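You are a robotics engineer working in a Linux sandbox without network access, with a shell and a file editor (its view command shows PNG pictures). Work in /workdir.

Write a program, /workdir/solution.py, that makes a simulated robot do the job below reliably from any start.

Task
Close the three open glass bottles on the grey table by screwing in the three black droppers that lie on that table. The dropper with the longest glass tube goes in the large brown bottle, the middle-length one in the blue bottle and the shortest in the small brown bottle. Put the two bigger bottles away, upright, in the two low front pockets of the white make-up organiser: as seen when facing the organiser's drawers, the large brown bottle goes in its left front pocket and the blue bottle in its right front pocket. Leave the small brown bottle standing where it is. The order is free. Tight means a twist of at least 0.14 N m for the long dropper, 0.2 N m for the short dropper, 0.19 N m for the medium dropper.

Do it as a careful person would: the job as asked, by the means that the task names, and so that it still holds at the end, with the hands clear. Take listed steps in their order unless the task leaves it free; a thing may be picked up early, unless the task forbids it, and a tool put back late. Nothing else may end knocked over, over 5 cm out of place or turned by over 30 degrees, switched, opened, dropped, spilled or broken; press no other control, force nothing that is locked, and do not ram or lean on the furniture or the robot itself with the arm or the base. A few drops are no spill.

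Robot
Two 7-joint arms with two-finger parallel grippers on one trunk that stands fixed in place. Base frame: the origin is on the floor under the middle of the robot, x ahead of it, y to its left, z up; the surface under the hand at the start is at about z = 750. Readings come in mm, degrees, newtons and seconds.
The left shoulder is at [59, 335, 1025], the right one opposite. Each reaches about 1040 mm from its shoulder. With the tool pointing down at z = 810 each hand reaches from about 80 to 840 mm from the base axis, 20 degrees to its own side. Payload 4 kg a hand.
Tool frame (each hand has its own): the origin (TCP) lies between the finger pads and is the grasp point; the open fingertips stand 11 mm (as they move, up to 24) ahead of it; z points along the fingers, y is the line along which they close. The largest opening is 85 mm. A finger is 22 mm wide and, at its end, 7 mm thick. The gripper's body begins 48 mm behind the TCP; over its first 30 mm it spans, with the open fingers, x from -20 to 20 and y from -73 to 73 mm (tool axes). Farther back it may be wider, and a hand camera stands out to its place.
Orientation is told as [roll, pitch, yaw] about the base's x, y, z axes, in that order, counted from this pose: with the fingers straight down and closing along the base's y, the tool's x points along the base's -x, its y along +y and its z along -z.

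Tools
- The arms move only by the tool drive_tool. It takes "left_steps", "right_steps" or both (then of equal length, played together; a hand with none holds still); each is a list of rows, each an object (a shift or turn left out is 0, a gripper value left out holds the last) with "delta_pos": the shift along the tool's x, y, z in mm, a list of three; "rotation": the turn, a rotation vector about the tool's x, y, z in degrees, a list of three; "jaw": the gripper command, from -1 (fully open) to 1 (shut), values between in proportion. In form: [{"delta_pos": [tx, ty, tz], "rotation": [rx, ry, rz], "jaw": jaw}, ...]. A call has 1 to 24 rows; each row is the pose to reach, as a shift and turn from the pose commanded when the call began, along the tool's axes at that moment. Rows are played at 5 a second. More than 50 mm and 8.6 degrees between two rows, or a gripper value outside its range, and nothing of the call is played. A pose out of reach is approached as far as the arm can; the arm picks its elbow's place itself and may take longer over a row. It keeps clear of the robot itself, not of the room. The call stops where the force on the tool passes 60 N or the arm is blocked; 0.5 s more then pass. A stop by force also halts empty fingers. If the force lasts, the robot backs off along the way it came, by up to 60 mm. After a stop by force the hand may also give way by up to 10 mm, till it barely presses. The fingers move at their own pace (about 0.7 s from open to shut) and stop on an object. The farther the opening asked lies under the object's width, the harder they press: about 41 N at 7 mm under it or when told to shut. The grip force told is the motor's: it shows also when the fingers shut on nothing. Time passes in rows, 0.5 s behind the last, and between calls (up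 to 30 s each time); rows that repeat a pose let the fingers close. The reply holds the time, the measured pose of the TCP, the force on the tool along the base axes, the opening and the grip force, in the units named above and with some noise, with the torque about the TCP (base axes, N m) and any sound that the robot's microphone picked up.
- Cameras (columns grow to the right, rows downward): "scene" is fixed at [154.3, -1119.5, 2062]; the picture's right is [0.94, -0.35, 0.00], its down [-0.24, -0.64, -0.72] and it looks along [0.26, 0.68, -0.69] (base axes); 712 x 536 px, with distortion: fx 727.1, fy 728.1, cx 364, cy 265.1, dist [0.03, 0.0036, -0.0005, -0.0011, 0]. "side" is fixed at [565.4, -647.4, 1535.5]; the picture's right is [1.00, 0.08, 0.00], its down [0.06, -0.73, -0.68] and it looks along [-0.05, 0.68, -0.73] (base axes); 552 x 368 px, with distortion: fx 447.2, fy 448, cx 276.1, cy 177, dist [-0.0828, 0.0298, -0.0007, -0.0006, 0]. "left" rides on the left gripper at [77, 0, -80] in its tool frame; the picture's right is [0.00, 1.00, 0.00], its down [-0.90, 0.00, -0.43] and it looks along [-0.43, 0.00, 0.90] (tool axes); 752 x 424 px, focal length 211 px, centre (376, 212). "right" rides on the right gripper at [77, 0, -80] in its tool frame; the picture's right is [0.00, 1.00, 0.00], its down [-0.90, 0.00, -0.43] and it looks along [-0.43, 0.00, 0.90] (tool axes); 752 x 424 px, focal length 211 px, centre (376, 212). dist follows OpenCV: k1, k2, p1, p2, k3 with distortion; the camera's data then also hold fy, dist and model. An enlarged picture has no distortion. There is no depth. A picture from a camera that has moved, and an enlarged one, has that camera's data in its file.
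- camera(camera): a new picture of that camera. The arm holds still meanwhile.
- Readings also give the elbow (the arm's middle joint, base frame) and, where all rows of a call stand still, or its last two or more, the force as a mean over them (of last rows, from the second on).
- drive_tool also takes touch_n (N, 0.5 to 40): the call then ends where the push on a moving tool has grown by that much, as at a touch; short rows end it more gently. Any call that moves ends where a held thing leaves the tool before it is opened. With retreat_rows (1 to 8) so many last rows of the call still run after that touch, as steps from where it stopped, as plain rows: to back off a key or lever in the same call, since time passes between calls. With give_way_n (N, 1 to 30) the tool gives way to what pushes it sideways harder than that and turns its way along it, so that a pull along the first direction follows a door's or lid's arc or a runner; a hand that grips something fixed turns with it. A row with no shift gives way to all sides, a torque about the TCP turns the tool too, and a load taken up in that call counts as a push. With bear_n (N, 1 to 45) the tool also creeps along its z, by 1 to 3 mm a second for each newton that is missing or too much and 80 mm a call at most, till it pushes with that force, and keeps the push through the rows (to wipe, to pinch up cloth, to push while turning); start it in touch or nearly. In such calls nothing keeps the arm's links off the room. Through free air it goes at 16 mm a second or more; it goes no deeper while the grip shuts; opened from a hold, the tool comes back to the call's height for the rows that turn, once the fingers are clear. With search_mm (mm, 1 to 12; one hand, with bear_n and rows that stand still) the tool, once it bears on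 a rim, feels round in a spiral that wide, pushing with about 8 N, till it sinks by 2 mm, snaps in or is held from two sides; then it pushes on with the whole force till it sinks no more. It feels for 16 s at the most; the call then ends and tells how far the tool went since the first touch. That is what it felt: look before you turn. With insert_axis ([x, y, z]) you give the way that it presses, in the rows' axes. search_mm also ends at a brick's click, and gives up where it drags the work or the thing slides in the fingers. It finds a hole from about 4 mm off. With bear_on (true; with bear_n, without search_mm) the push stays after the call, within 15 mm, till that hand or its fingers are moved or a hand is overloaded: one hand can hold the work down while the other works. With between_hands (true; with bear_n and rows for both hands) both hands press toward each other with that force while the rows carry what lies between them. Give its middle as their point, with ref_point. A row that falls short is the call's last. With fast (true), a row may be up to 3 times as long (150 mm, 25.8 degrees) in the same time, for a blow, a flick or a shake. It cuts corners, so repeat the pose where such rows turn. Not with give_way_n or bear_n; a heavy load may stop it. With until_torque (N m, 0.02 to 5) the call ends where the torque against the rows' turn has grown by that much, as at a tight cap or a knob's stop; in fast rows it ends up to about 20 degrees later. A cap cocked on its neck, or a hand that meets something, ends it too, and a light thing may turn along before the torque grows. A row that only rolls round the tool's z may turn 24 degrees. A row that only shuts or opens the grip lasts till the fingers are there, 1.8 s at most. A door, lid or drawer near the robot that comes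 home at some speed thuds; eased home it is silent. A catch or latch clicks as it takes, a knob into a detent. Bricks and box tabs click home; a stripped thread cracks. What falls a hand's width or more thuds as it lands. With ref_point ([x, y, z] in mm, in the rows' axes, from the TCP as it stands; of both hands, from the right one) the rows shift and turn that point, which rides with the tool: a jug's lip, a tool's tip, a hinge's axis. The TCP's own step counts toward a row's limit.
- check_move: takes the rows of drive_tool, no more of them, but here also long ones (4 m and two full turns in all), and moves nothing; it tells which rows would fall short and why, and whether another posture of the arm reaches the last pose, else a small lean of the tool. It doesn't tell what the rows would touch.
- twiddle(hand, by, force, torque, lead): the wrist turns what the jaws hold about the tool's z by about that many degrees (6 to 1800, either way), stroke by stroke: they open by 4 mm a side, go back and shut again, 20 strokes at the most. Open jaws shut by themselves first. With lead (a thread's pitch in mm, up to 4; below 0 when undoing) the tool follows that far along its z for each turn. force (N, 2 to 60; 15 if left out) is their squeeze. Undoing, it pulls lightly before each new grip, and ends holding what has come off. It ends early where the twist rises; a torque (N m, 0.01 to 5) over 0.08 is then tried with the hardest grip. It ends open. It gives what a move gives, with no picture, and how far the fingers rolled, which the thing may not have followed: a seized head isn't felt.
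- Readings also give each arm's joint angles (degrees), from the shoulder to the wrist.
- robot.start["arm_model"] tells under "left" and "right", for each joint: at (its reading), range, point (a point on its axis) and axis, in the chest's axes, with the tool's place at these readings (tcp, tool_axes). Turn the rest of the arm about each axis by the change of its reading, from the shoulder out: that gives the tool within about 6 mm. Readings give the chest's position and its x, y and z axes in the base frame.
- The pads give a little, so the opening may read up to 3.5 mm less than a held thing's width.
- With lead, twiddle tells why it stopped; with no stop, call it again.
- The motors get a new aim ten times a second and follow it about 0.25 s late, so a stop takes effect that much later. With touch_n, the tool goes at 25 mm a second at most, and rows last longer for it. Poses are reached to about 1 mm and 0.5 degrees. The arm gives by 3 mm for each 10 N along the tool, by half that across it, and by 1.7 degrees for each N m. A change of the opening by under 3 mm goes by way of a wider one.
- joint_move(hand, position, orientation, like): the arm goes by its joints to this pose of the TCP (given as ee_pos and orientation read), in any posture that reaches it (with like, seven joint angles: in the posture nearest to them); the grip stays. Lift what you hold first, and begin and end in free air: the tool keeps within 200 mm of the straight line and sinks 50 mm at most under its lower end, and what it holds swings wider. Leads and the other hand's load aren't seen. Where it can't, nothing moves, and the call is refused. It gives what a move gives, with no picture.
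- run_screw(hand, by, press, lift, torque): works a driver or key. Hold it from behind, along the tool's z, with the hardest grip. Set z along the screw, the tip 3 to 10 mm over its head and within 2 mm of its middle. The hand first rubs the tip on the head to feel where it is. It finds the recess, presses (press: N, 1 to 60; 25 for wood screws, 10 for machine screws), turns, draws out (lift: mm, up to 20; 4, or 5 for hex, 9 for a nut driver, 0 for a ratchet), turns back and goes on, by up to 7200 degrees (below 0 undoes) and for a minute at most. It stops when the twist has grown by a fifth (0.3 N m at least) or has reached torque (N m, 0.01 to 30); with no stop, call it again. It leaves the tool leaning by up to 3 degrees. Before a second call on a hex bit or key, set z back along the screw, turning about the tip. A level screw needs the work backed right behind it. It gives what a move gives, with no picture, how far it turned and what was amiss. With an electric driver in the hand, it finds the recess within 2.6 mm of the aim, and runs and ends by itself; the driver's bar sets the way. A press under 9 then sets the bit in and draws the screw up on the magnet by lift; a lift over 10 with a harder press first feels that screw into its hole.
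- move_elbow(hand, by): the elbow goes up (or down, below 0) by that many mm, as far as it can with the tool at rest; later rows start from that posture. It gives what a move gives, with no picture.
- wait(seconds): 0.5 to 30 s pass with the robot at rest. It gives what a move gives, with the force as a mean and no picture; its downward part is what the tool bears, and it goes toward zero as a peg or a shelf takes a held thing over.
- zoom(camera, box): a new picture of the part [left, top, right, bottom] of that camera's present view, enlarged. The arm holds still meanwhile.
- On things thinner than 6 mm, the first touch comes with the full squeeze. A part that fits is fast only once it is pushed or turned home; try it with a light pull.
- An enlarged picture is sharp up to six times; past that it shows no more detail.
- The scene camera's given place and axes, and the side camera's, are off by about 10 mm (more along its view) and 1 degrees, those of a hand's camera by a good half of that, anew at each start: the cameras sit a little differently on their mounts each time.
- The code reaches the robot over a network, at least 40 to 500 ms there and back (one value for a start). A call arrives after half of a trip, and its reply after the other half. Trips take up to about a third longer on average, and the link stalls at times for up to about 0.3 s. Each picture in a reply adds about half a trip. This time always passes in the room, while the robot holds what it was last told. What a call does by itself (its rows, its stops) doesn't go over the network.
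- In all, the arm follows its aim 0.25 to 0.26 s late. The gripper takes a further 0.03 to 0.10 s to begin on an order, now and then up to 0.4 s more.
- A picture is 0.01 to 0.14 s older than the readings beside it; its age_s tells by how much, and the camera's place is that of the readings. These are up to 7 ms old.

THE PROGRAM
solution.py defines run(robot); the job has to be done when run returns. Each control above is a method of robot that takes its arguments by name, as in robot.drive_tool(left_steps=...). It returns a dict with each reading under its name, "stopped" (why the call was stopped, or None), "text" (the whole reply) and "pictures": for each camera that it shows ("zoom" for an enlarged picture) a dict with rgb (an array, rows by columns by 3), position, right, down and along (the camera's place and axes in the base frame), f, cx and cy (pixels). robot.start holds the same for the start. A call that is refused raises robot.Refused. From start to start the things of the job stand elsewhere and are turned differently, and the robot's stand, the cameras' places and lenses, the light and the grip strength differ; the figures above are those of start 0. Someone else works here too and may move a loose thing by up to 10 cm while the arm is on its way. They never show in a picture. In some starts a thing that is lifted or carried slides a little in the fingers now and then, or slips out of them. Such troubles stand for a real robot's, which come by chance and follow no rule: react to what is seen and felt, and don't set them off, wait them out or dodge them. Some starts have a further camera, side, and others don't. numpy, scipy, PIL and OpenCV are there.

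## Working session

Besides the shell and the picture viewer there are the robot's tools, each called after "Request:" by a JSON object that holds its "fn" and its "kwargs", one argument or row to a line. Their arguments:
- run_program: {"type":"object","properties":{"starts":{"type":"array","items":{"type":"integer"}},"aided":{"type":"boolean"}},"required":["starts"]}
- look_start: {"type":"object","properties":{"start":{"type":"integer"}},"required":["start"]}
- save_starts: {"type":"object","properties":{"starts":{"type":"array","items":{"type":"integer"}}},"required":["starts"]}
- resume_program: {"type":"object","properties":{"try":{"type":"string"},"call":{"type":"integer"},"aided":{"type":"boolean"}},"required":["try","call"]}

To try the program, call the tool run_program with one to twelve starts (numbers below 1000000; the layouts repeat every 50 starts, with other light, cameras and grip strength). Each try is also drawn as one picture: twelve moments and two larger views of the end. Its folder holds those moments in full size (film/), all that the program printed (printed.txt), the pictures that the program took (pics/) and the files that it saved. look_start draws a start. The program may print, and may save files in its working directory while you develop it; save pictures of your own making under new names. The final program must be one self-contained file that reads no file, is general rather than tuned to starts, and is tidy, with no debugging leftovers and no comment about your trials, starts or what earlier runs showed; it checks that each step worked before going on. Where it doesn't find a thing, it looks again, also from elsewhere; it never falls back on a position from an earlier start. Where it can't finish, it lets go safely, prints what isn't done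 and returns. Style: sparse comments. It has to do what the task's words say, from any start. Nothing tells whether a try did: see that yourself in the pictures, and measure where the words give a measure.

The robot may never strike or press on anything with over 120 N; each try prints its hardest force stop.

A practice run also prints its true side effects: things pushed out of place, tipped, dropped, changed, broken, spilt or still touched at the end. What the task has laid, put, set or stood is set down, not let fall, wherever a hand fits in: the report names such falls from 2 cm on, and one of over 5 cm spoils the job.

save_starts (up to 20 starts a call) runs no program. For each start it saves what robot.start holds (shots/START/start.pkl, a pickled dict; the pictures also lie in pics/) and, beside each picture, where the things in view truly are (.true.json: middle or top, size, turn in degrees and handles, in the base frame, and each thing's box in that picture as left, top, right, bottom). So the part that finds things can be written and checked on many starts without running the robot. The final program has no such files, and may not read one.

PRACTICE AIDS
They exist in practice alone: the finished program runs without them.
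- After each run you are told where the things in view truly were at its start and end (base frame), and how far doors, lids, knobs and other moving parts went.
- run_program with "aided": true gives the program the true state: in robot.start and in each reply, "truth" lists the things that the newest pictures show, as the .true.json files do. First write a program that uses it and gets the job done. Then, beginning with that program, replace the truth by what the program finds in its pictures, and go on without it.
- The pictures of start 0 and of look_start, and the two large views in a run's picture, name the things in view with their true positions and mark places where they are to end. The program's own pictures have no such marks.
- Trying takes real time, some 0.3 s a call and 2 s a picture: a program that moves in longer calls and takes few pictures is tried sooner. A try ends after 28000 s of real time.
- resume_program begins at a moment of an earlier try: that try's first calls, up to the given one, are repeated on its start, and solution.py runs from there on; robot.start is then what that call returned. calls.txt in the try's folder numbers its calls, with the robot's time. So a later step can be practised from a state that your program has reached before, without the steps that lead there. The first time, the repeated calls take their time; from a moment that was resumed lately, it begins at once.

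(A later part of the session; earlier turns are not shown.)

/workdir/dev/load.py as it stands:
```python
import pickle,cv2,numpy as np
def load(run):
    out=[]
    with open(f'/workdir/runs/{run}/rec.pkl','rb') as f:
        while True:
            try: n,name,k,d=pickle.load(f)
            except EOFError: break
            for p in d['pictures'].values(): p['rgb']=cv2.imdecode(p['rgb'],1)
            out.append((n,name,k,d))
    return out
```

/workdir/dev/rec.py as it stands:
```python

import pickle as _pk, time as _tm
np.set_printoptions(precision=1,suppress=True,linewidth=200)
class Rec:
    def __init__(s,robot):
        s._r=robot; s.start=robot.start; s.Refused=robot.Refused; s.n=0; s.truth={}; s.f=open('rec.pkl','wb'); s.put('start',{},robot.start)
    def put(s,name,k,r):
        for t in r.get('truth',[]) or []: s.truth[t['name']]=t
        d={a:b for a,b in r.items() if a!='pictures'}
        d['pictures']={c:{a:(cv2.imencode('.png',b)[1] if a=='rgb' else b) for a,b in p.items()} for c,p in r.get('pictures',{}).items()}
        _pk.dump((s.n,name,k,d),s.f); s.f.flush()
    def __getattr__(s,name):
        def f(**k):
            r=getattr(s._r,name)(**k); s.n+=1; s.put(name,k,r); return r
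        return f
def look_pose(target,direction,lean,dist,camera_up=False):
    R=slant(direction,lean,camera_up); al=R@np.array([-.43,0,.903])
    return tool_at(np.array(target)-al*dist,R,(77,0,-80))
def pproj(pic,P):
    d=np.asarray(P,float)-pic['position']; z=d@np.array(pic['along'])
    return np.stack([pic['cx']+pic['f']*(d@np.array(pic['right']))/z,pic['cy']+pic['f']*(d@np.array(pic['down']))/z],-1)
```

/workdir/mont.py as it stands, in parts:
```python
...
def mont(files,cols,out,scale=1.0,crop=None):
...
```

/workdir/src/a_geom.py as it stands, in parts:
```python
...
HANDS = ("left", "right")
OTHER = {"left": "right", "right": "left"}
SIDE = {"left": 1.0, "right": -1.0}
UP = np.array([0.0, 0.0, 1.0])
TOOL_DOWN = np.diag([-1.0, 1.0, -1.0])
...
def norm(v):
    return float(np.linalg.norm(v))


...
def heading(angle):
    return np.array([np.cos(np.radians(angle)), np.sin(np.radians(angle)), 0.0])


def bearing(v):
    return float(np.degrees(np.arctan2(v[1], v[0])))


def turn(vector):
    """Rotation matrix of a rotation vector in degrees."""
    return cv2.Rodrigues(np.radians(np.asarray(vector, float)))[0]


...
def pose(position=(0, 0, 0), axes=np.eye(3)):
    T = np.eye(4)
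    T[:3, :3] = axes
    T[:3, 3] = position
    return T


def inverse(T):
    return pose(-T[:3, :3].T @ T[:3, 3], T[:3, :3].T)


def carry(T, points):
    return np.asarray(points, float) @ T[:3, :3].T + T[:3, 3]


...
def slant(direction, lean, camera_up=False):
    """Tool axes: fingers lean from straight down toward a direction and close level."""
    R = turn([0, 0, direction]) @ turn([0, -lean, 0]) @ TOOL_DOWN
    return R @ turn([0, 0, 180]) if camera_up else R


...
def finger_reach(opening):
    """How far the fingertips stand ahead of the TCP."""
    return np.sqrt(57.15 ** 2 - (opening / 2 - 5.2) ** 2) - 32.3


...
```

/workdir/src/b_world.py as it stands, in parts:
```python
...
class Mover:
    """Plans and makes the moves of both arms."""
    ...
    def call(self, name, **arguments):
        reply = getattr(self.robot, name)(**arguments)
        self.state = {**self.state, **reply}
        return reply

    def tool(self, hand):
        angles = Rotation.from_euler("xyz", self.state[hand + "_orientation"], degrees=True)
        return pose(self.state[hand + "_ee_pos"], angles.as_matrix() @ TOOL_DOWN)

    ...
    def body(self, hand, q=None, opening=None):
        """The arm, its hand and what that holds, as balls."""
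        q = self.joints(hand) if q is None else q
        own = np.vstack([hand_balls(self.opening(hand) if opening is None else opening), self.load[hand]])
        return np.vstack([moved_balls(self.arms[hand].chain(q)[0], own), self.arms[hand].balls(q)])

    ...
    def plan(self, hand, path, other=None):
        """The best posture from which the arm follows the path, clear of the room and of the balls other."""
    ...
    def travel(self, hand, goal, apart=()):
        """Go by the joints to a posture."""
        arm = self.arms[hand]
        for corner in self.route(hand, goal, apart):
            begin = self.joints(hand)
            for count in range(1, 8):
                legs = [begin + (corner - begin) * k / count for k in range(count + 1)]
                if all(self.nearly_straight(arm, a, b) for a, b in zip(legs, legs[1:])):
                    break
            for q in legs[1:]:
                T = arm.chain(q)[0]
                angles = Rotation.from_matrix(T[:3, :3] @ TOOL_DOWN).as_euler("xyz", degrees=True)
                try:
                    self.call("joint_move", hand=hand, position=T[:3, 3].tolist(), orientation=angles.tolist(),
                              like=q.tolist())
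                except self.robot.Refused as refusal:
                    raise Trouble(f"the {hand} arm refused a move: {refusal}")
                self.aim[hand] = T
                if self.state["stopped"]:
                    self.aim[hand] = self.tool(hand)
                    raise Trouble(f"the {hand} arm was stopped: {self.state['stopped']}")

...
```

Request:
{"fn": "run_program", "kwargs": {
  "starts": [0],
  "aided": true
}}

```text
start 0: the program ran to its end; ended at 142 s after 52 calls; force stops 0; side effects: none; picture: runs/007_start0/film.png
truly, at the start (base frame, mm): large dropper bottle middle [701.0, 87.0, 805.0], turned -22.0 degrees; lavender bottle middle [655.0, -124.0, 789.0], turned -72.0 degrees; slim dropper bottle middle [686.0, -44.0, 779.0], turned 50.0 degrees; organiser right front pocket top [809.0, -202.0, 757.0], turned -90.0 degrees; long dropper middle [496.0, 160.0, 758.0], turned -90.0 degrees; short dropper middle [534.0, 15.0, 761.0], turned 165.0 degrees; medium dropper middle [479.0, -180.0, 760.0], turned -90.0 degrees; perfume cap middle [813.0, -51.0, 909.0], turned -82.0 degrees; perfume bottle middle [813.0, -51.0, 861.0], turned -82.0 degrees; organiser lid middle [843.0, -67.0, 870.0], turned to -0.0 degrees (shut 0.0, open 67.0)
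truly, at the end (base frame, mm): large dropper bottle middle [701.0, 87.0, 805.0], turned -22.0 degrees; lavender bottle middle [655.0, -124.0, 789.0], turned -72.0 degrees; slim dropper bottle middle [686.0, -44.0, 779.0], turned 50.0 degrees; organiser left front pocket top [809.0, 67.0, 757.0], turned -90.0 degrees; organiser right front pocket top [809.0, -202.0, 757.0], turned -90.0 degrees; medium dropper middle [479.0, -180.0, 760.0], turned -90.0 degrees; long dropper middle [496.0, 160.0, 758.0], turned -90.0 degrees; short dropper middle [534.0, 15.0, 761.0], turned 165.0 degrees
truly, parts that move: organiser lid turns from 0 (shut) to 67 (open) degrees: -0 at the start, -0 to -0 on the way, -0 at the end; organiser top drawer slides from 0 (shut) to 140 (open) mm: 0 at the start, 0 to 0 on the way, 0 at the end; organiser bottom drawer slides from 0 (shut) to 140 (open) mm: 0 at the start, 0 to 0 on the way, 0 at the end; swivel mirror turns from 0 (shut) to 180 (open) degrees: 124.1 at the start, 124.1 to 124.1 on the way, 124.1 at the end
1 -0.  -0. ]
    cam [ 76.5   1.1 -79.6] [ 0.6  1.1 -0.1]
left 3 9.4 q [-14.8  36.7 -37.5 117.8 -47.3  20.3 109.6] [-0.6  0.5 -1.2  0.1  1.2 -0.7 -1. ] err [-0.2 -0.7 -0.4] [-0.1 -0.  -0. ]
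    cam [ 75.7  -1.2 -80.7] [ 0.9  1.7 -0.3]
left 3 16.6 q [  42.3   40.6  -40.9  121.5   90.5   67.1 -146.1] [ 1.3 -0.5  1.7 -0.1 -0.5 -0.9 -0.1] err [-0.8  0.1 -0.4] [ 0.1 -0.1  0.1]
    cam [ 77.8  -1.9 -78.8] [ 1.4  1.9 -0.3]
left 1 14.9 q [ 16.7  49.6 -45.6  56.9  21.1  93.7 126.6] [ 0.   0.  -0.  -0.1  0.1  0.  -0.4] err [-0.4  0.4  0.2] [ 0.2 -0.1  0.2]
    cam [ 76.1   1.7 -79.8] [ 0.8  1.7 -0.4]
left 1 2.0 q [ -1.1  61.  -42.1  60.4  23.6  91.3 145.3] [-0.4  0.5 -1.  -0.2  0.6  0.4 -0.3] err [ 0.   0.6 -0.6] [-0.2  0.2  0.1]
left 2 4.3 q [ 20.2  74.7 -40.7  21.7  24.4 109.1 143.5] [ 0.3  0.1  0.8 -0.7 -0.7  0.4  0.3] err [-0.4 -0.4  0. ] [0.  0.2 0. ]
left 1 5.1 q [-40.2  10.1 -44.5 103.6   7.6  69.3 123.4] [ 3.2 -1.   4.1  0.3 -1.1 -0.3  1.3] err [-0.4  0.2  0.3] [ 0.2 -0.3 -0.1]
right 1 3.3 q [ 13.9  40.  -45.1  86.9  30.   65.6 115.2] [ 0.2 -0.1  0.3 -0.1 -0.3  0.1  0.3] err [0.  0.2 0.3] [-0.1  0.1  0.2]
    cam [ 77.5   0.  -79.7] [-0.5  0.  -0.3]
right 1 5.6 q [ 18.2  45.4 -43.7  75.9  31.4  70.9  26.6] [ 0.6 -0.4  1.6 -0.2 -1.4 -0.3  0.9] err [-0.1 -0.6 -0.1] [-0.1  0.2 -0.1]
    cam [ 77.3   0.1 -79.8] [ 0.1  0.3 -0.2]
right 1 4.8 q [ 14.3  46.4 -43.5  73.7  31.7  71.9 -48.3] [ 0.9 -0.8  2.4  0.2 -2.  -0.8  1.2] err [-0.2 -0.7  0.2] [ 0.1  0.  -0.1]
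    cam [ 77.3  -0.3 -79.9] [ 0.2  0.3 -0.1]
right 1 6.2 q [ 32.4  34.8 -41.9 119.3  75.9  51.7  53.1] [-0.8  0.2 -1.2  0.1  0.5  0.5 -0.2] err [0.1 0.2 0.6] [0.2 0.  0.2]
    cam [ 77.1   0.2 -79.6] [ 0.1  0.2 -0.4]
right 2 7.9 q [-18.5  36.7 -38.5 118.4 -45.   21.5 109.9] [-0.8  0.4 -1.3 -0.2  2.8 -0.4 -2.6] err [ 0.1 -0.2  0.3] [-0.2  0.1  0.2]
    cam [ 77.2   0.1 -79.5] [ 0.2  0.5 -0.3]
right 3 16.8 q [  39.1   40.5  -43.8  124.8   92.2   68.3 -148. ] [ 1.2 -0.7  1.9 -0.1 -0.5 -1.3 -0. ] err [-0.1 -0.2 -0. ] [-0.1  0.  -0.2]
    cam [ 77.3   0.  -79.5] [ 0.5 -0.  -0.1]
right 1 15.0 q [ 13.9  48.2 -45.9  60.1  20.7  92.5 127.8] [-0.   0.  -0.3  0.   0.4  0.  -0.3] err [-0.2 -0.2 -0.2] [-0.2 -0.1  0.1]
    cam [ 77.3  -0.3 -79.8] [-0.4 -0.3 -0.1]
right 1 2.2 q [ -4.2  58.5 -42.4  66.6  23.3  88.6 145.5] [-0.1  0.   0.1  0.1 -0.1 -0.1  0. ] err [ 0.2 -0.6 -0.1] [ 0.1 -0.  -0.1]
right 1 3.7 q [-40.1  10.1 -44.4 103.6   7.6  69.4 123.4] [ 2.6 -0.6  3.3  0.  -0.9  0.   1. ] err [-0.6  0.   0.4] [0.  0.1 0. ]
```

```bash
cd /workdir; cat > dev/t2.py <<'E'
import sys; sys.path.insert(0,'/workdir/dev'); sys.path.insert(0,'/workdir')
from load import *; from mont import mont
L=load('007_start0')
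Z=[d['pictures']['zoom'] for n,name,k,d in L if name=='zoom']
W=[list(d['pictures'].values())[0] for n,name,k,d in L if name=='camera']
g=lambda p:(255*(p['rgb'][:,:,::-1]/255.)**0.6).astype(np.uint8)
mont([g(p) for p in Z],2,'v/a.png',0.9)
mont([p['rgb'][:,:,::-1] for p in W[:9]],3,'v/b.png',0.7)
print([(p['f'],p['rgb'].shape) for p in Z])
E
python3 dev/t2.py
```

```text
[(595.8, (424, 752, 3)), (1276.7, (424, 752, 3)), (595.8, (424, 752, 3)), (1276.7, (424, 752, 3)), (595.8, (424, 752, 3)), (1276.7, (424, 752, 3))]
```

View /workdir/v/a.png

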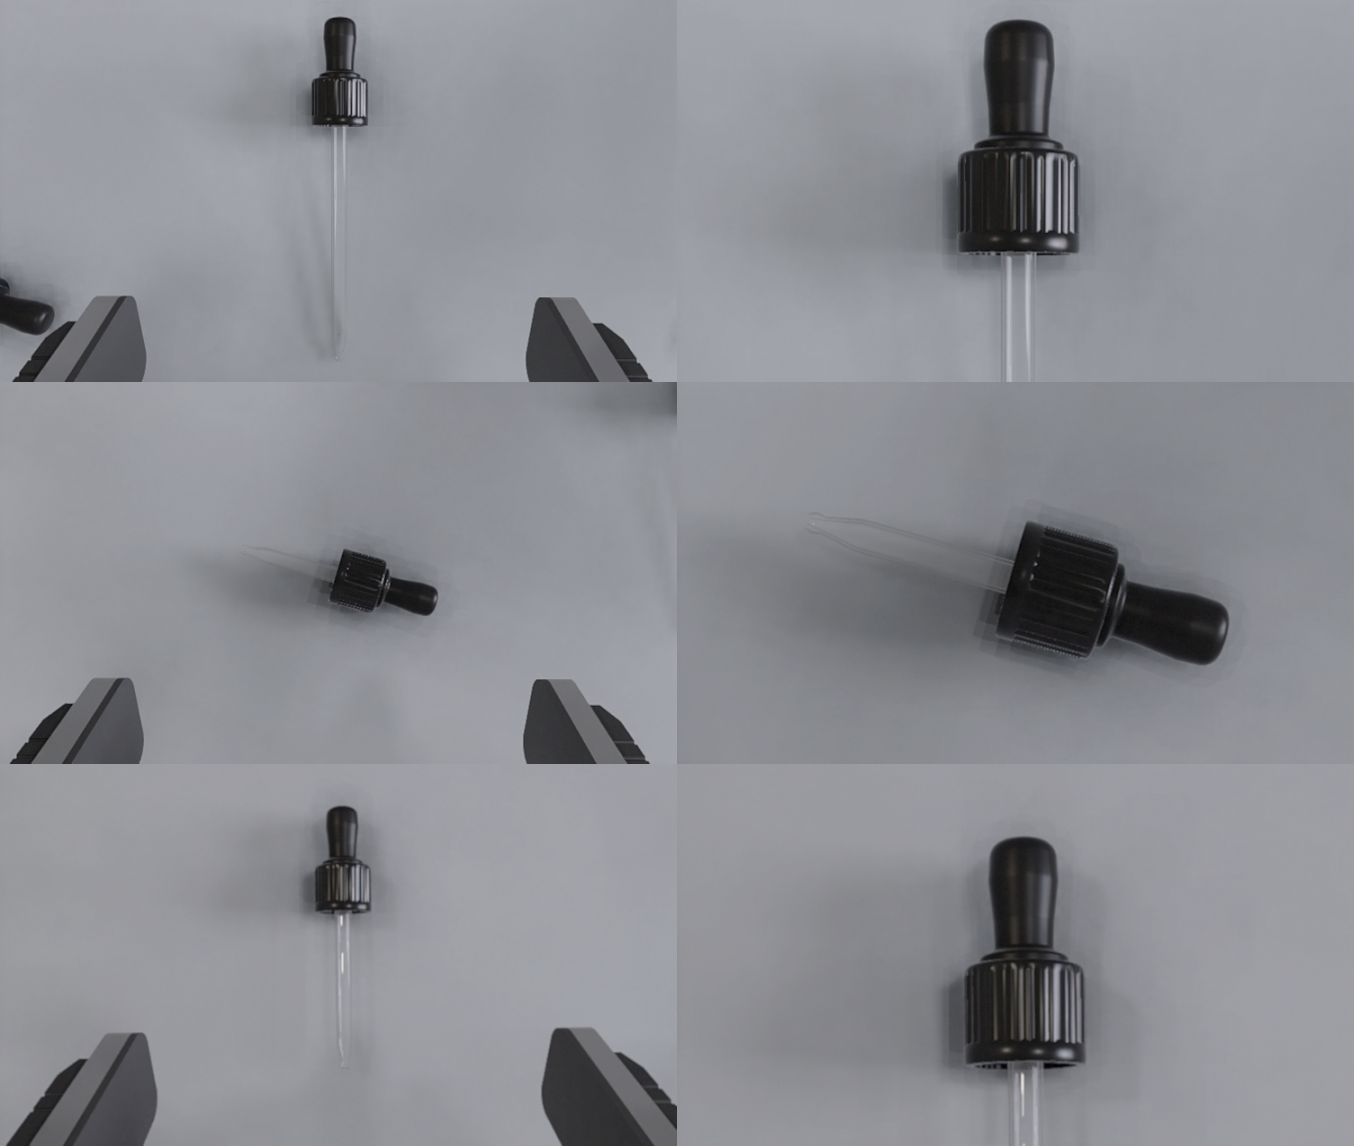

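View /workdir/v/b.png

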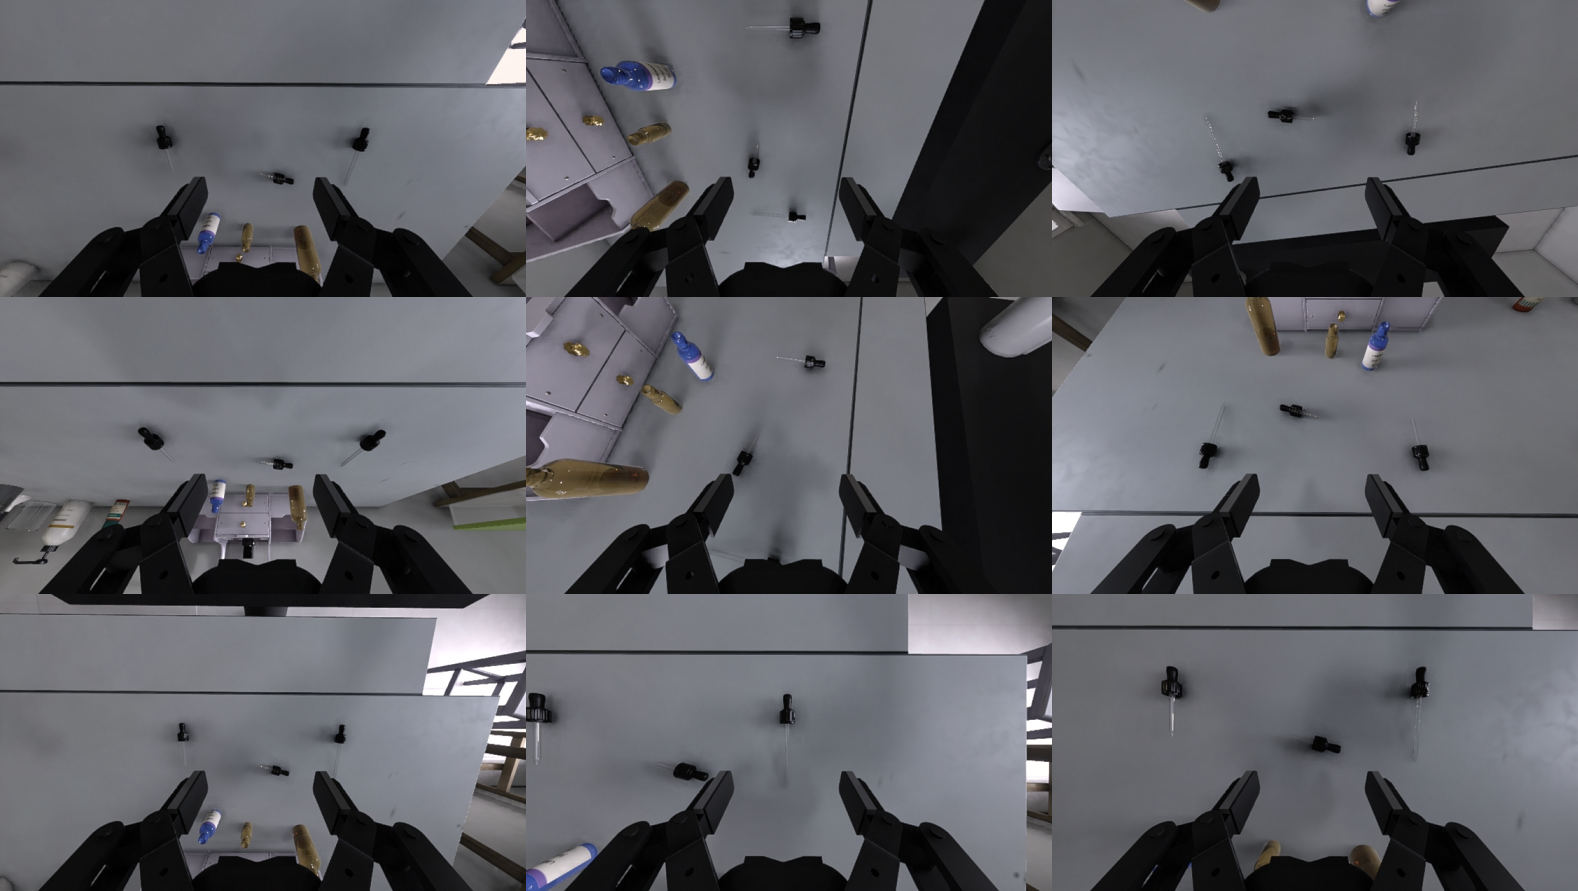

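```bash
cd /workdir; cat > src/c_vision.py <<'E'


# ---------------------------------------------------------------- pictures and outlines

def solid(profile):
    """Points on a convex body of revolution round z, from (z, radius) pairs."""
    a = np.arange(40) * np.pi / 20
    return np.vstack([np.column_stack([r * np.cos(a), r * np.sin(a), np.full(40, float(z))]) for z, r in profile])


def box_corners(low, high):
    return np.array(list(itertools.product(*zip(low, high))), float)


HEAD = [solid([(0, 10.1), (-0.6, 10.5), (-16.8, 10.4), (-17.9, 9.6)]),
        solid([(-17.9, 7.6), (-19.5, 7.5), (-20.5, 6.5)]),
        solid([(-20.5, 5.0), (-26, 5.15)]),
        solid([(-26, 5.15), (-31, 5.85), (-35, 6.0), (-38, 5.6), (-39.7, 4.4), (-40.6, 2.0)])]
COLLAR_RADIUS = 10.5
TUBE_RADIUS = 3.0


class View:
    """A picture with its camera; mount is the camera's correction, shared by all views of that camera."""

    def __init__(self, picture, mount, hand=None, tool=None, opening=85.0):
        self.rgb = np.asarray(picture["rgb"], np.float32)
        self.grey = self.rgb.mean(2)
        axes = np.column_stack([picture[k] for k in ("right", "down", "along")])
        self.given = pose(picture["position"], Rotation.from_matrix(axes).as_matrix())
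        self.f, self.centre = float(picture["f"]), np.array([picture["cx"], picture["cy"]], float) - 0.5
        self.mount, self.hand, self.tool, self.opening = mount, hand, tool, opening
        self.maps = {}

    def camera(self, mount=None):
        mount = self.mount if mount is None else mount
        return self.given @ pose(mount[:3], turn(mount[3:6]))

    def project(self, points, mount=None):
        p = carry(inverse(self.camera(mount)), points)
        return self.centre + self.f * p[..., :2] / np.maximum(p[..., 2:], 1.0)

    def rays(self, pixels):
        xy = (np.asarray(pixels, float) - self.centre) / self.f
        return np.concatenate([xy, np.ones_like(xy[..., :1])], -1) @ self.camera()[:3, :3].T

    def on_level(self, pixels, z):
        eye, rays = self.camera()[:3, 3], self.rays(pixels)
        return eye + rays * (z - eye[2]) / np.minimum(rays[..., 2:], -1e-3)

    def scale(self, point):
        """Pixels to a millimetre at a point."""
        return self.f / max(carry(inverse(self.camera()), point)[2], 1.0)

    def inside(self, pixels, border=2):
        size = np.array(self.grey.shape[::-1])
        return ((pixels >= border) & (pixels <= size - 1 - border)).all(-1)

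    def paint(self, parts, grow=0):
        mask = np.zeros(self.grey.shape, np.uint8)
        for part in parts:
            if carry(inverse(self.camera()), part)[:, 2].min() > 5:
                hull = cv2.convexHull(np.round(np.clip(self.project(part), -3e4, 3e4) * 8).astype(np.int32))
                cv2.fillConvexPoly(mask, hull, 1, shift=3)
        return cv2.dilate(mask, np.ones((2 * grow + 1,) * 2, np.uint8)) if grow else mask

    def map(self, kind):
        if kind not in self.maps:
            self.maps[kind] = getattr(self, "_" + kind)()
        return self.maps[kind]

    def _fingers(self):
        """Where the camera's own hand may stand in the picture."""
        if self.hand is None:
            return np.zeros(self.grey.shape, np.uint8)
        tip, half = finger_reach(self.opening), self.opening / 2
        parts = [box_corners((-20, -42, -75), (20, 42, -47))]
        for s in (-1, 1):
            parts += [box_corners((-12, s * (half - 1), tip - 40), (12, s * (half + 15), tip + 1)),
                      np.vstack([box_corners((-19, s * (half - 1), tip - 55), (19, s * (half + 33), tip - 40)),
                                 box_corners((-19, s * 8, -78), (19, s * 76, -68))])]
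        return self.paint([carry(self.tool, p) for p in parts], grow=int(self.f / 28))

    def _dark(self):
        """0 on the table, 1 on what is black."""
        size = int(np.clip(self.f / 3, 30, 400))
        small = cv2.resize(self.grey, None, fx=16 / size, fy=16 / size, interpolation=cv2.INTER_AREA)
        ground = cv2.morphologyEx(small, cv2.MORPH_CLOSE, np.ones((13, 13), np.uint8))
        ground = cv2.resize(cv2.blur(ground, (3, 3)), self.grey.shape[::-1])
        return np.clip((0.85 - self.grey / np.maximum(ground, 20)) / 0.7, 0, 1)


def sample(image, pixels):
    pixels = np.asarray(pixels, np.float32)
    return ndimage.map_coordinates(image, [pixels[..., 1], pixels[..., 0]], order=1, mode="nearest")


def outline(view, place, parts, spacing):
    """Points of a thing (in its own frame) that lie on its outline, with their pixels and outward normals."""
    hulls = []
    for part in parts:
        uv = view.project(carry(place, part))
        order = cv2.convexHull(uv.astype(np.float32), returnPoints=False).ravel()
        edge = np.roll(uv[order], -1, 0) - uv[order]
        length = np.linalg.norm(edge, axis=1) + 1e-9
        hulls.append((uv[order], part[order], edge, length, edge[:, ::-1] * (1, -1) / length[:, None]))
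    found = []
    for k, (uv, points, edge, length, normal) in enumerate(hulls):
        ends = np.cumsum(length)
        along = np.arange(spacing / 2, ends[-1], spacing)
        i = np.searchsorted(ends, along)
        part = 1 - ((ends[i] - along) / length[i])[:, None]
        at = uv[i] + part * edge[i]
        keep = np.ones(len(i), bool)
        for j, (corners, _, _, _, sides) in enumerate(hulls):
            if j != k:
                keep &= (((at + spacing / 2 * normal[i])[:, None] - corners) * sides).sum(2).max(1) > spacing / 4
        found.append((points[i] + part * (np.roll(points, -1, 0)[i] - points[i]), at, normal[i], keep))
    points, at, normal, keep = (np.concatenate(column) for column in zip(*found))
    return points[keep], at[keep], normal[keep]


def find_edges(view, image, at, normal, reach, least, hidden=None):
    """Along each normal, the nearest strong fall of the image: its offset, and whether there is one."""
    steps = np.arange(-reach - 1, reach + 1.01, 0.5)
    line = sample(image, at[:, None] + steps[:, None] * normal[:, None])
    fall = -ndimage.gaussian_filter1d(line, 1.6, axis=1, order=1, mode="nearest") * 2
    k = 1 + (fall * (1 - 0.4 * (steps / (reach + 1)) ** 2))[:, 1:-1].argmax(1)
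    a, b, c = (fall[np.arange(len(k)), k + d] for d in (-1, 0, 1))
    offset = steps[k] + 0.25 * np.clip((a - c) / np.minimum(a - 2 * b + c, -1e-9), -2, 2)
    seen = view.inside(at, 3) & (sample(view.map("fingers"), at) == 0)
    if hidden is not None:
        seen &= sample(hidden, at) == 0
    return offset, seen & (b > least) & (b >= a) & (b >= c), seen


class Trace:
    """The edges found along the outline of a thing in one view."""

    def __init__(self, view, place, parts, kind, reach, hidden=None, least=0.06):
        scale = view.scale(place[:3, 3])
        points, at, normal = outline(view, place, parts, max(1.5, scale))
        offset, good, seen = find_edges(view, view.map(kind), at, normal, max(1.5, reach * scale), least, hidden)
        self.view, self.points, self.normal = view, points[good], normal[good]
        self.edges = (at + offset[:, None] * normal)[good]
        self.spread = 0.25 + 0.06 * scale
        self.seen = seen.mean() if len(seen) else 0.0
        self.match = (good & (np.abs(offset) < 0.7 + 0.3 * scale)).sum() / max(seen.sum(), 1)

    def misfit(self, place, mount=None, swell=0.0):
        apart = self.view.project(carry(place, self.points), mount) - self.edges
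        return ((apart * self.normal).sum(1) + swell) / self.spread


def robust_fit(misfit, x, prior, softness=1.0):
    """Least squares that gives little weight to stray edges; prior holds the rows that always count."""
    x = np.array(x, float)
    for _ in range(4):
        r, p = misfit(x), prior(x)
        weight = np.concatenate([1 / np.sqrt(1 + (r / softness) ** 2), np.ones(len(p))])
        both = np.concatenate([r, p])
        J = np.column_stack([(np.concatenate([misfit(x + d), prior(x + d)]) - both) / 1e-2 for d in np.eye(len(x)) * 1e-2])
        x -= np.linalg.lstsq(J * weight[:, None], both * weight, rcond=None)[0]
    return x


# ---------------------------------------------------------------- droppers

def lying(x):
    """The frame of something lying at x, y, z, pointing in a direction and dipping by an angle."""
    axis = heading(x[3]) * np.cos(np.radians(x[4])) - UP * np.sin(np.radians(x[4]))
    side = heading(x[3] + 90)
    return pose(x[:3], np.column_stack([np.cross(side, axis), side, axis]))


def lying_values(place):
    axis = place[:3, 2]
    return np.array([*place[:3, 3], bearing(axis), -np.degrees(np.arcsin(axis[2]))])


def resting(x, table):
    """How far a dropper's values are from lying on the table."""
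    return np.array([(x[2] - table - COLLAR_RADIUS) / 0.05, (x[4] - 1.0) / 1.0])


def fit_head(views, place, table, reaches=(4, 2, 1, 1)):
    """Fit a lying dropper's black head to the views; gives its frame and the share of its outline that matches."""
    x = lying_values(place)
    for reach in reaches:
        traces = [Trace(v, lying(x), HEAD, "dark", reach) for v in views]
        start = x.copy()
        x = robust_fit(lambda y: np.concatenate([t.misfit(lying(y)) for t in traces]), x,
                       lambda y: np.concatenate([resting(y, table), (y - start) / 20]), reach)
    traces = [Trace(v, lying(x), HEAD, "dark", 1) for v in views]
    return lying(x), min(t.match * min(1.0, t.seen / 0.75) for t in traces)


def find_heads(view, table):
    """The frames of the dropper heads that lie on the table in this view."""
    mask = cv2.morphologyEx((view.map("dark") > 0.6).astype(np.uint8), cv2.MORPH_CLOSE, np.ones((3, 3), np.uint8))
    thin = max(2, int(4 * view.scale(view.on_level(view.centre, table))) if view.f > 300 else 3)
    mask = cv2.morphologyEx(mask, cv2.MORPH_OPEN, np.ones((thin, thin), np.uint8))
    count, labels, stats, middles = cv2.connectedComponentsWithStats(mask)
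    heads = []
    for k in range(1, count):
        middle = view.on_level(middles[k], table + COLLAR_RADIUS)
        scale = view.scale(middle)
        if not (200 < middle[0] < 1050 and abs(middle[1]) < 650 and scale > 0.35
                and 250 < stats[k, 4] / scale ** 2 < 1600 and max(stats[k, 2:4]) < 90 * scale):
            continue
        blob = labels == k
        best = (0.6, None)
        for direction in range(0, 360, 15):
            place = lying([*(middle + 15.5 * heading(direction)), direction, 0])
            model = view.paint([carry(place, p) for p in HEAD]) > 0
            overlap = (model & blob).sum() / (model | blob).sum()
            best = max(best, (overlap, place), key=lambda b: b[0])
        if best[1] is not None:
            place, match = fit_head([view], best[1], table)
            if match > 0.62:
                heads.append(place)
    return heads


def calibrate(views, sightings, table):
    """Fit the mounts of the hand cameras and the table's height to the heads seen from many sides.

    sightings holds, for each head, its frame in each view that shows it. Gives the table's height
    and the share of the outlines that matches.
    """
    mounts = {v.hand: v.mount for v in views}
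    hands = list(mounts)
    first = 6 * len(hands) + 2
    x = np.concatenate([mounts[h] for h in hands] + [[table, 0.0]]
                       + [lying_values(next(iter(s.values()))) for s in sightings])
    pairs = [(k, v) for k, s in enumerate(sightings) for v in s]

    def head(y, k):
        return y[first + 5 * k:first + 5 * k + 5]

    def misfit(y):
        places = [lying(head(y, k)) for k in range(len(sightings))]
        return np.concatenate([t.misfit(places[k], y[6 * hands.index(v.hand):][:6], y[first - 1])
                               for (k, v), t in zip(pairs, traces)])

    def prior(y):
        rows = [y[6 * i:6 * i + 6] / (3, 3, 3, 0.4, 0.4, 0.4) for i in range(len(hands))]
        rows += [[(y[first - 2] - table) / 3, y[first - 1] / 0.2]]
        return np.concatenate(rows + [resting(head(y, k), y[first - 2]) for k in range(len(sightings))])

    traces = [Trace(v, sightings[k][v], HEAD, "dark", 1) for k, v in pairs]
    for softness in (30, 3, 1, 1):
        x = robust_fit(misfit, x, prior, softness)
        for i, h in enumerate(hands):
            mounts[h][:] = x[6 * i:6 * i + 6]
        traces = [Trace(v, lying(head(x, k)), HEAD, "dark", 1.5) for k, v in pairs]
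    return x[first - 2], [t.match for t in traces], x
E
cat > dev/env.py <<'E'
import sys,glob,time,os; sys.path.insert(0,'/workdir/dev'); sys.path.insert(0,'/workdir')
for _f in sorted(glob.glob('/workdir/src/[a-z]_*.py')): exec(compile(open(_f).read(),_f,'exec'))
from load import *; from mont import mont
np.set_printoptions(precision=2,suppress=True,linewidth=200)
def views_of(run,mounts=None,kinds=('camera','zoom')):
    mounts=mounts or {h:np.zeros(6) for h in HANDS}; st={}; V=[]; truth={}
    for n,name,k,d in load(run):
        st.update(d)
        for t in d.get('truth',[]) or []: truth[t['name']]=t
        if name in kinds:
            for c,p in d['pictures'].items():
                h=k.get('camera',c)
                if h not in HANDS: continue
                T=pose(st[h+'_ee_pos'],Rotation.from_euler('xyz',st[h+'_orientation'],degrees=True).as_matrix()@TOOL_DOWN)
                v=View(p,mounts[h],h,T,st[h+'_width']); v.n=n; v.truth=dict(truth); v.state=dict(st); V.append(v)
    return V,mounts,truth
def bgr(v,g=0.7): return np.ascontiguousarray((255*(v.rgb[:,:,::-1]/255.)**g).astype(np.uint8))
def dots(im,uv,c=(0,255,0),s=1):
    for u in np.asarray(uv).reshape(-1,2):
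        if abs(u).max()<1e4: cv2.circle(im,(int(round((u[0]+.5)*s-.5)),int(round((u[1]+.5)*s-.5))),0,c,-1)
E
cat > dev/t3.py <<'E'
exec(open('/workdir/dev/env.py').read())
V,M,T=views_of('007_start0')
S=[]
t=time.time()
for v in V:
    hs=find_heads(v,750.)
    print(v.n,v.hand,int(v.f),[lying_values(h)[[0,1,3]].round(0).tolist() for h in hs])
    for h in hs:
        for s in S:
            if norm(next(iter(s.values()))[:3,3]-h[:3,3])<25: s[v]=h; break
        else: S.append({v:h})
print(time.time()-t)
S=[s for s in S if len(s)>2]
def cal(sel):
    for h in HANDS: M[h][:]=0
    SS=[{v:h for v,h in s.items() if sel(v)} for s in S]; SS=[s for s in SS if s]
    t=time.time(); tb,ma,x=calibrate([v for v in V if sel(v)],SS,750.)
    print(M['left'],M['right'],round(tb,2),np.mean(ma).round(2),np.min(ma).round(2),round(time.time()-t,1),'\n    ',x[-16:])
cal(lambda v:True); cal(lambda v:v.f<300); cal(lambda v:v.hand=='left');cal(lambda v:v.hand=='right')
E
python3 dev/t3.py
```

```text
4 left 210 [[470.0, -178.0, 0.0], [473.0, 158.0, -4.0], [534.0, 12.0, -105.0]]
6 left 210 [[536.0, 15.0, -106.0]]
8 left 210 [[534.0, 16.0, -106.0], [472.0, -174.0, 1.0]]
10 left 210 [[469.0, -178.0, -5.0], [473.0, 159.0, 3.0], [533.0, 12.0, -108.0]]
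14 left 210 [[474.0, -175.0, 2.0], [536.0, 16.0, -105.0]]
18 left 210 [[533.0, 17.0, -106.0], [473.0, 161.0, -6.0], [472.0, -173.0, 0.0]]
20 left 210 [[471.0, -178.0, -1.0], [473.0, 158.0, -4.0], [535.0, 14.0, -105.0]]
22 left 210 [[472.0, 160.0, -0.0]]
23 left 595 []
24 left 1276 []
27 left 210 [[472.0, -177.0, 2.0], [534.0, 12.0, -105.0]]
28 left 595 [[534.0, 12.0, -106.0]]
29 left 1276 [[534.0, 13.0, -106.0]]
32 right 210 [[464.0, -177.0, 1.0]]
34 right 210 []
36 right 210 [[540.0, 13.0, -104.0]]
38 right 210 []
41 right 210 [[536.0, 21.0, -105.0]]
45 right 210 [[540.0, 13.0, -105.0], [478.0, -181.0, 1.0]]
47 right 210 [[466.0, -178.0, 1.0], [527.0, 15.0, -105.0]]
49 right 210 [[464.0, -178.0, 0.0]]
50 right 595 []
51 right 1276 []
11.382024049758911
[ 2.59  1.17 -3.31  0.25 -0.06 -0.13] [-1.03  6.43  0.57 -0.01  0.1   0.7 ] 749.87 0.75 0.42 2.1 
     [  -0.24  470.93 -178.49  760.32    0.72   -0.87  472.15  162.08  760.36   -0.      5.32  534.26   15.39  760.44 -105.72   -0.15]
[ 2.6   1.   -3.31  0.22 -0.06 -0.14] [-0.94  6.17  0.62 -0.05  0.09  0.67] 749.76 0.75 0.42 4.2 
     [  -0.24  470.93 -178.56  760.22    0.58   -0.69  472.11  162.1   760.26   -0.09    5.38  534.34   15.35  760.31 -105.52    0.26]
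[ 2.63  1.12 -3.11  0.23 -0.07 -0.11] [0. 0. 0. 0. 0. 0.] 749.99 0.83 0.64 1.9 
     [  -0.23  471.01 -178.19  760.45    0.46   -0.68  472.16  161.89  760.47   -0.22    5.2   534.27   15.41  760.55 -105.75   -0.11]
[0. 0. 0. 0. 0. 0.] [-3.4   8.26 -1.96  0.35  0.49  0.42] 750.31 0.74 0.65 0.7 
     [  -1.96    0.35    0.49    0.42  750.31   -0.32  471.   -180.06  760.82    0.11    0.47  533.55   13.86  760.8  -105.35   -0.71]
```

```bash
cd /workdir; cat > dev/t4.py <<'E'
exec(open('/workdir/dev/env.py').read())
V,M,T=views_of('007_start0')
M['left'][:]=[2.59,1.17,-3.31,0.25,-0.06,-0.13]; M['right'][:]=[-1.03,6.43,0.57,-0.01,0.1,0.7]
H=[lying(x) for x in ([470.93,-178.49,760.32,0.72,-0.87],[472.15,162.08,760.36,-0.,5.32],[534.26,15.39,760.44,-105.72,-0.15])]
out=[]
for v in V:
  if v.n in (6,24,29,32,34,38,41,45,51):
    for h in H:
        c=carry(h,(0,0,-20)); u=v.project(c); sc=v.scale(c)
        if not v.inside(u,15): continue
        s=190/(70*sc)
        A=np.array([[s,0,95-s*u[0]],[0,s,95-s*u[1]]])
        im=cv2.warpAffine(bgr(v),A,(190,190),flags=cv2.INTER_CUBIC)
        t=Trace(v,h,HEAD,'dark',1.5); p,at,n=outline(v,h,HEAD,2)
        dots(im,at*s+A[:,2],(0,0,255)); dots(im,t.edges*s+A[:,2])
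        cv2.putText(im,f'{v.n} {t.match:.2f} {t.seen:.2f}',(2,12),0,.4,(0,255,255)); out.append(im)
mont(out,8,'v/a.png')
E
python3 dev/t4.py
```

```text
(no output)
```

View /workdir/v/a.png

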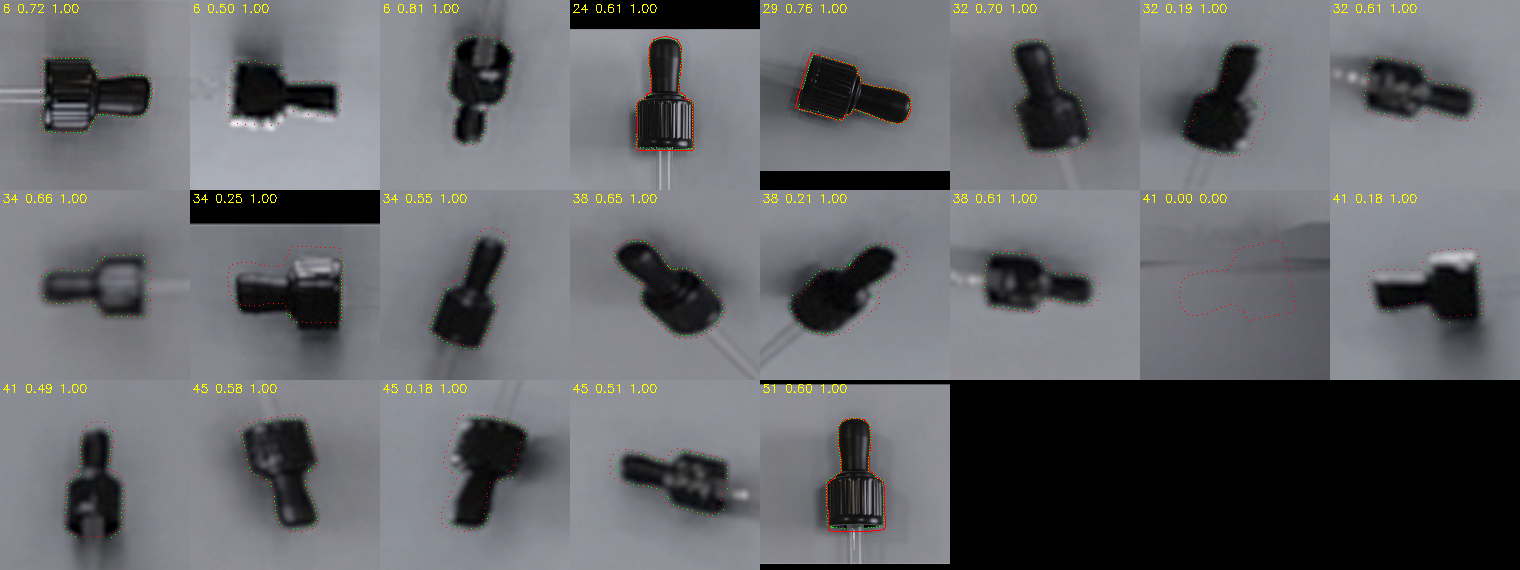

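```bash
cd /workdir; cat > dev/x_calib.py <<'E'
def run(robot):
    r=Rec(robot); m=Mover(r)
    C=lambda n:np.array(r.truth[n]['centre'])
    heads=[C('long dropper')+(-44,0,4),C('short dropper')+(4,17,0),C('medium dropper')+(-28,0,0)]
    def go(h,T):
        b=m.plan(h,[T],m.body(OTHER[h]))
        if b is None: print('no plan',h,T[:3,3]); return False
        try: m.travel(h,b[1][0])
        except Trouble as e: print(e); return False
        return True
    def zoom(h,P,w,hh=None):
        T=m.tool(h); c=T@pose((77,0,-80),np.array([[0,1,0],[-.903,0,-.43],[-.43,0,.903]]).T)
        p=carry(inverse(c),P); u=376+211*p[0]/p[2]; v=212+211*p[1]/p[2]
        if p[2]<50 or not(30<u<722 and 25<v<300): return
        a=max(62,w/2*211/p[2]); b=max(35,(hh or w)/2*211/p[2])
        m.call('zoom',camera=h,box=[int(max(0,u-a)),int(max(0,v-b)),int(min(752,u+a)),int(min(424,v+b))])
    rest=lambda h:go(h,pose((400,SIDE[h]*340,1020),slant(SIDE[h]*50,0)))
    for h in HANDS: rest(h)
    for h in HANDS:
        s=SIDE[h]; mid=(heads[1]+heads[0 if s>0 else 2])/2
        for d,l,dist,up in ((0,-10,250,0),(0,30,240,0),(90*s,0,250,0),(170*s,0,250,0),(0,45,240,1),(-70*s,45,220,1)):
            if go(h,look_pose(mid,d,l,dist,up)):
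                m.call('camera',camera=h)
                for P in heads: zoom(h,P,75)
        B=[C(n) for n in('large dropper bottle','slim dropper bottle','lavender bottle')]
        for d,l,dist in ((-25*s,75,260),(0,50,280)):
            if go(h,look_pose(B[1]+(0,s*30,30),d,l,dist,1)):
                m.call('camera',camera=h)
                for P,w in zip(B,(140,90,110)): zoom(h,P,w)
                zoom(h,B[1]+(150,0,40),460,260)
        rest(h)
E
cat src/a_geom.py src/b_world.py dev/rec.py dev/x_calib.py > solution.py
```

```text
(no output)
```

Request:
{"fn": "run_program", "kwargs": {
  "starts": [0,2,5],
  "aided": true
}}

```text
start 0: the program ran to its end; ended at 170 s after 94 calls; force stops 0; side effects: none; picture: runs/008_start0/film.png
truly, at the start (base frame, mm): large dropper bottle middle [701.0, 87.0, 805.0], turned -22.0 degrees; lavender bottle middle [655.0, -124.0, 789.0], turned -72.0 degrees; slim dropper bottle middle [686.0, -44.0, 779.0], turned 50.0 degrees; organiser right front pocket top [809.0, -202.0, 757.0], turned -90.0 degrees; long dropper middle [496.0, 160.0, 758.0], turned -90.0 degrees; short dropper middle [534.0, 15.0, 761.0], turned 165.0 degrees; medium dropper middle [479.0, -180.0, 760.0], turned -90.0 degrees; perfume cap middle [813.0, -51.0, 909.0], turned -82.0 degrees; perfume bottle middle [813.0, -51.0, 861.0], turned -82.0 degrees; organiser lid middle [843.0, -67.0, 870.0], turned to -0.0 degrees (shut 0.0, open 67.0)
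truly, at the end (base frame, mm): large dropper bottle middle [701.0, 87.0, 805.0], turned -22.0 degrees; lavender bottle middle [655.0, -124.0, 789.0], turned -72.0 degrees; slim dropper bottle middle [686.0, -44.0, 779.0], turned 50.0 degrees; organiser left front pocket top [809.0, 67.0, 757.0], turned -90.0 degrees; organiser right front pocket top [809.0, -202.0, 757.0], turned -90.0 degrees; medium dropper middle [479.0, -180.0, 760.0], turned -90.0 degrees; long dropper middle [496.0, 160.0, 758.0], turned -90.0 degrees; short dropper middle [534.0, 15.0, 761.0], turned 165.0 degrees
truly, parts that move: organiser lid turns from 0 (shut) to 67 (open) degrees: -0 at the start, -0 to -0 on the way, -0 at the end; organiser top drawer slides from 0 (shut) to 140 (open) mm: 0 at the start, 0 to 0 on the way, 0 at the end; organiser bottom drawer slides from 0 (shut) to 140 (open) mm: 0 at the start, 0 to 0 on the way, 0 at the end; swivel mirror turns from 0 (shut) to 180 (open) degrees: 124.1 at the start, 124.1 to 124.1 on the way, 124.1 at the end
no plan right [ 558.7 -133.4  882.7]

start 2: the program ran to its end; ended at 176 s after 111 calls; force stops 0; side effects: none; picture: runs/008_start2/film.png
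truly, at the start (base frame, mm): large dropper bottle middle [789.0, -14.0, 805.0], turned 14.0 degrees; lavender bottle middle [741.0, -254.0, 789.0], turned 139.0 degrees; slim dropper bottle middle [797.0, -136.0, 779.0], turned -37.0 degrees; organiser left front pocket top [909.0, -47.0, 757.0], turned -90.0 degrees; organiser right front pocket top [909.0, -316.0, 757.0], turned -90.0 degrees; medium dropper middle [579.0, -230.0, 760.0], turned -90.0 degrees; long dropper middle [596.0, 110.0, 758.0], turned -90.0 degrees; short dropper middle [634.0, -35.0, 761.0], turned 165.0 degrees
truly, at the end (base frame, mm): large dropper bottle middle [789.0, -14.0, 805.0], turned 14.0 degrees; lavender bottle middle [741.0, -254.0, 789.0], turned 139.0 degrees; slim dropper bottle middle [797.0, -136.0, 779.0], turned -37.0 degrees; organiser left front pocket top [909.0, -47.0, 757.0], turned -90.0 degrees; organiser right front pocket top [909.0, -316.0, 757.0], turned -90.0 degrees; medium dropper middle [579.0, -230.0, 760.0], turned -90.0 degrees; long dropper middle [596.0, 110.0, 758.0], turned -90.0 degrees
truly, parts that move: organiser lid turns from 0 (shut) to 67 (open) degrees: -0 at the start, -0 to -0 on the way, -0 at the end; organiser top drawer slides from 0 (shut) to 140 (open) mm: 0 at the start, 0 to 0 on the way, 0 at the end; organiser bottom drawer slides from 0 (shut) to 140 (open) mm: 0 at the start, 0 to 0 on the way, 0 at the end; swivel mirror turns from 0 (shut) to 180 (open) degrees: 124.1 at the start, 124.1 to 124.1 on the way, 124.1 at the end

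start 5: the program ran to its end; ended at 172 s after 94 calls; force stops 0; side effects: none; picture: runs/008_start5/film.png
truly, at the start (base frame, mm): large dropper bottle middle [672.0, 110.0, 805.0], turned 93.0 degrees; lavender bottle middle [654.0, -39.0, 789.0], turned 44.0 degrees; slim dropper bottle middle [694.0, 57.0, 779.0], turned -3.0 degrees; medium dropper middle [479.0, -180.0, 760.0], turned -90.0 degrees; long dropper middle [496.0, 160.0, 758.0], turned -90.0 degrees; short dropper middle [534.0, 15.0, 761.0], turned 165.0 degrees; perfume cap middle [814.0, 54.0, 909.0], turned -82.0 degrees; perfume bottle middle [814.0, 54.0, 861.0], turned -82.0 degrees
truly, at the end (base frame, mm): large dropper bottle middle [672.0, 110.0, 805.0], turned 93.0 degrees; lavender bottle middle [654.0, -39.0, 789.0], turned 44.0 degrees; slim dropper bottle middle [694.0, 57.0, 779.0], turned -3.0 degrees; organiser right front pocket top [809.0, -97.0, 757.0], turned -90.0 degrees; medium dropper middle [479.0, -180.0, 760.0], turned -90.0 degrees; long dropper middle [496.0, 160.0, 758.0], turned -90.0 degrees; short dropper middle [534.0, 15.0, 761.0], turned 165.0 degrees
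truly, parts that move: organiser lid turns from 0 (shut) to 67 (open) degrees: -0 at the start, -0 to -0 on the way, -0 at the end; organiser top drawer slides from 0 (shut) to 140 (open) mm: 0 at the start, 0 to 0 on the way, 0 at the end; organiser bottom drawer slides from 0 (shut) to 140 (open) mm: 0 at the start, 0 to 0 on the way, 0 at the end; swivel mirror turns from 0 (shut) to 180 (open) degrees: 124.1 at the start, 124.1 to 124.1 on the way, 124.1 at the end
no plan left [566.7 146.4 882.7]
```

```bash
ls /workdir/runs
```

```text
003_start0
004_start0
005_start0
006_start0
007_start0
008_start0
008_start2
008_start5
```

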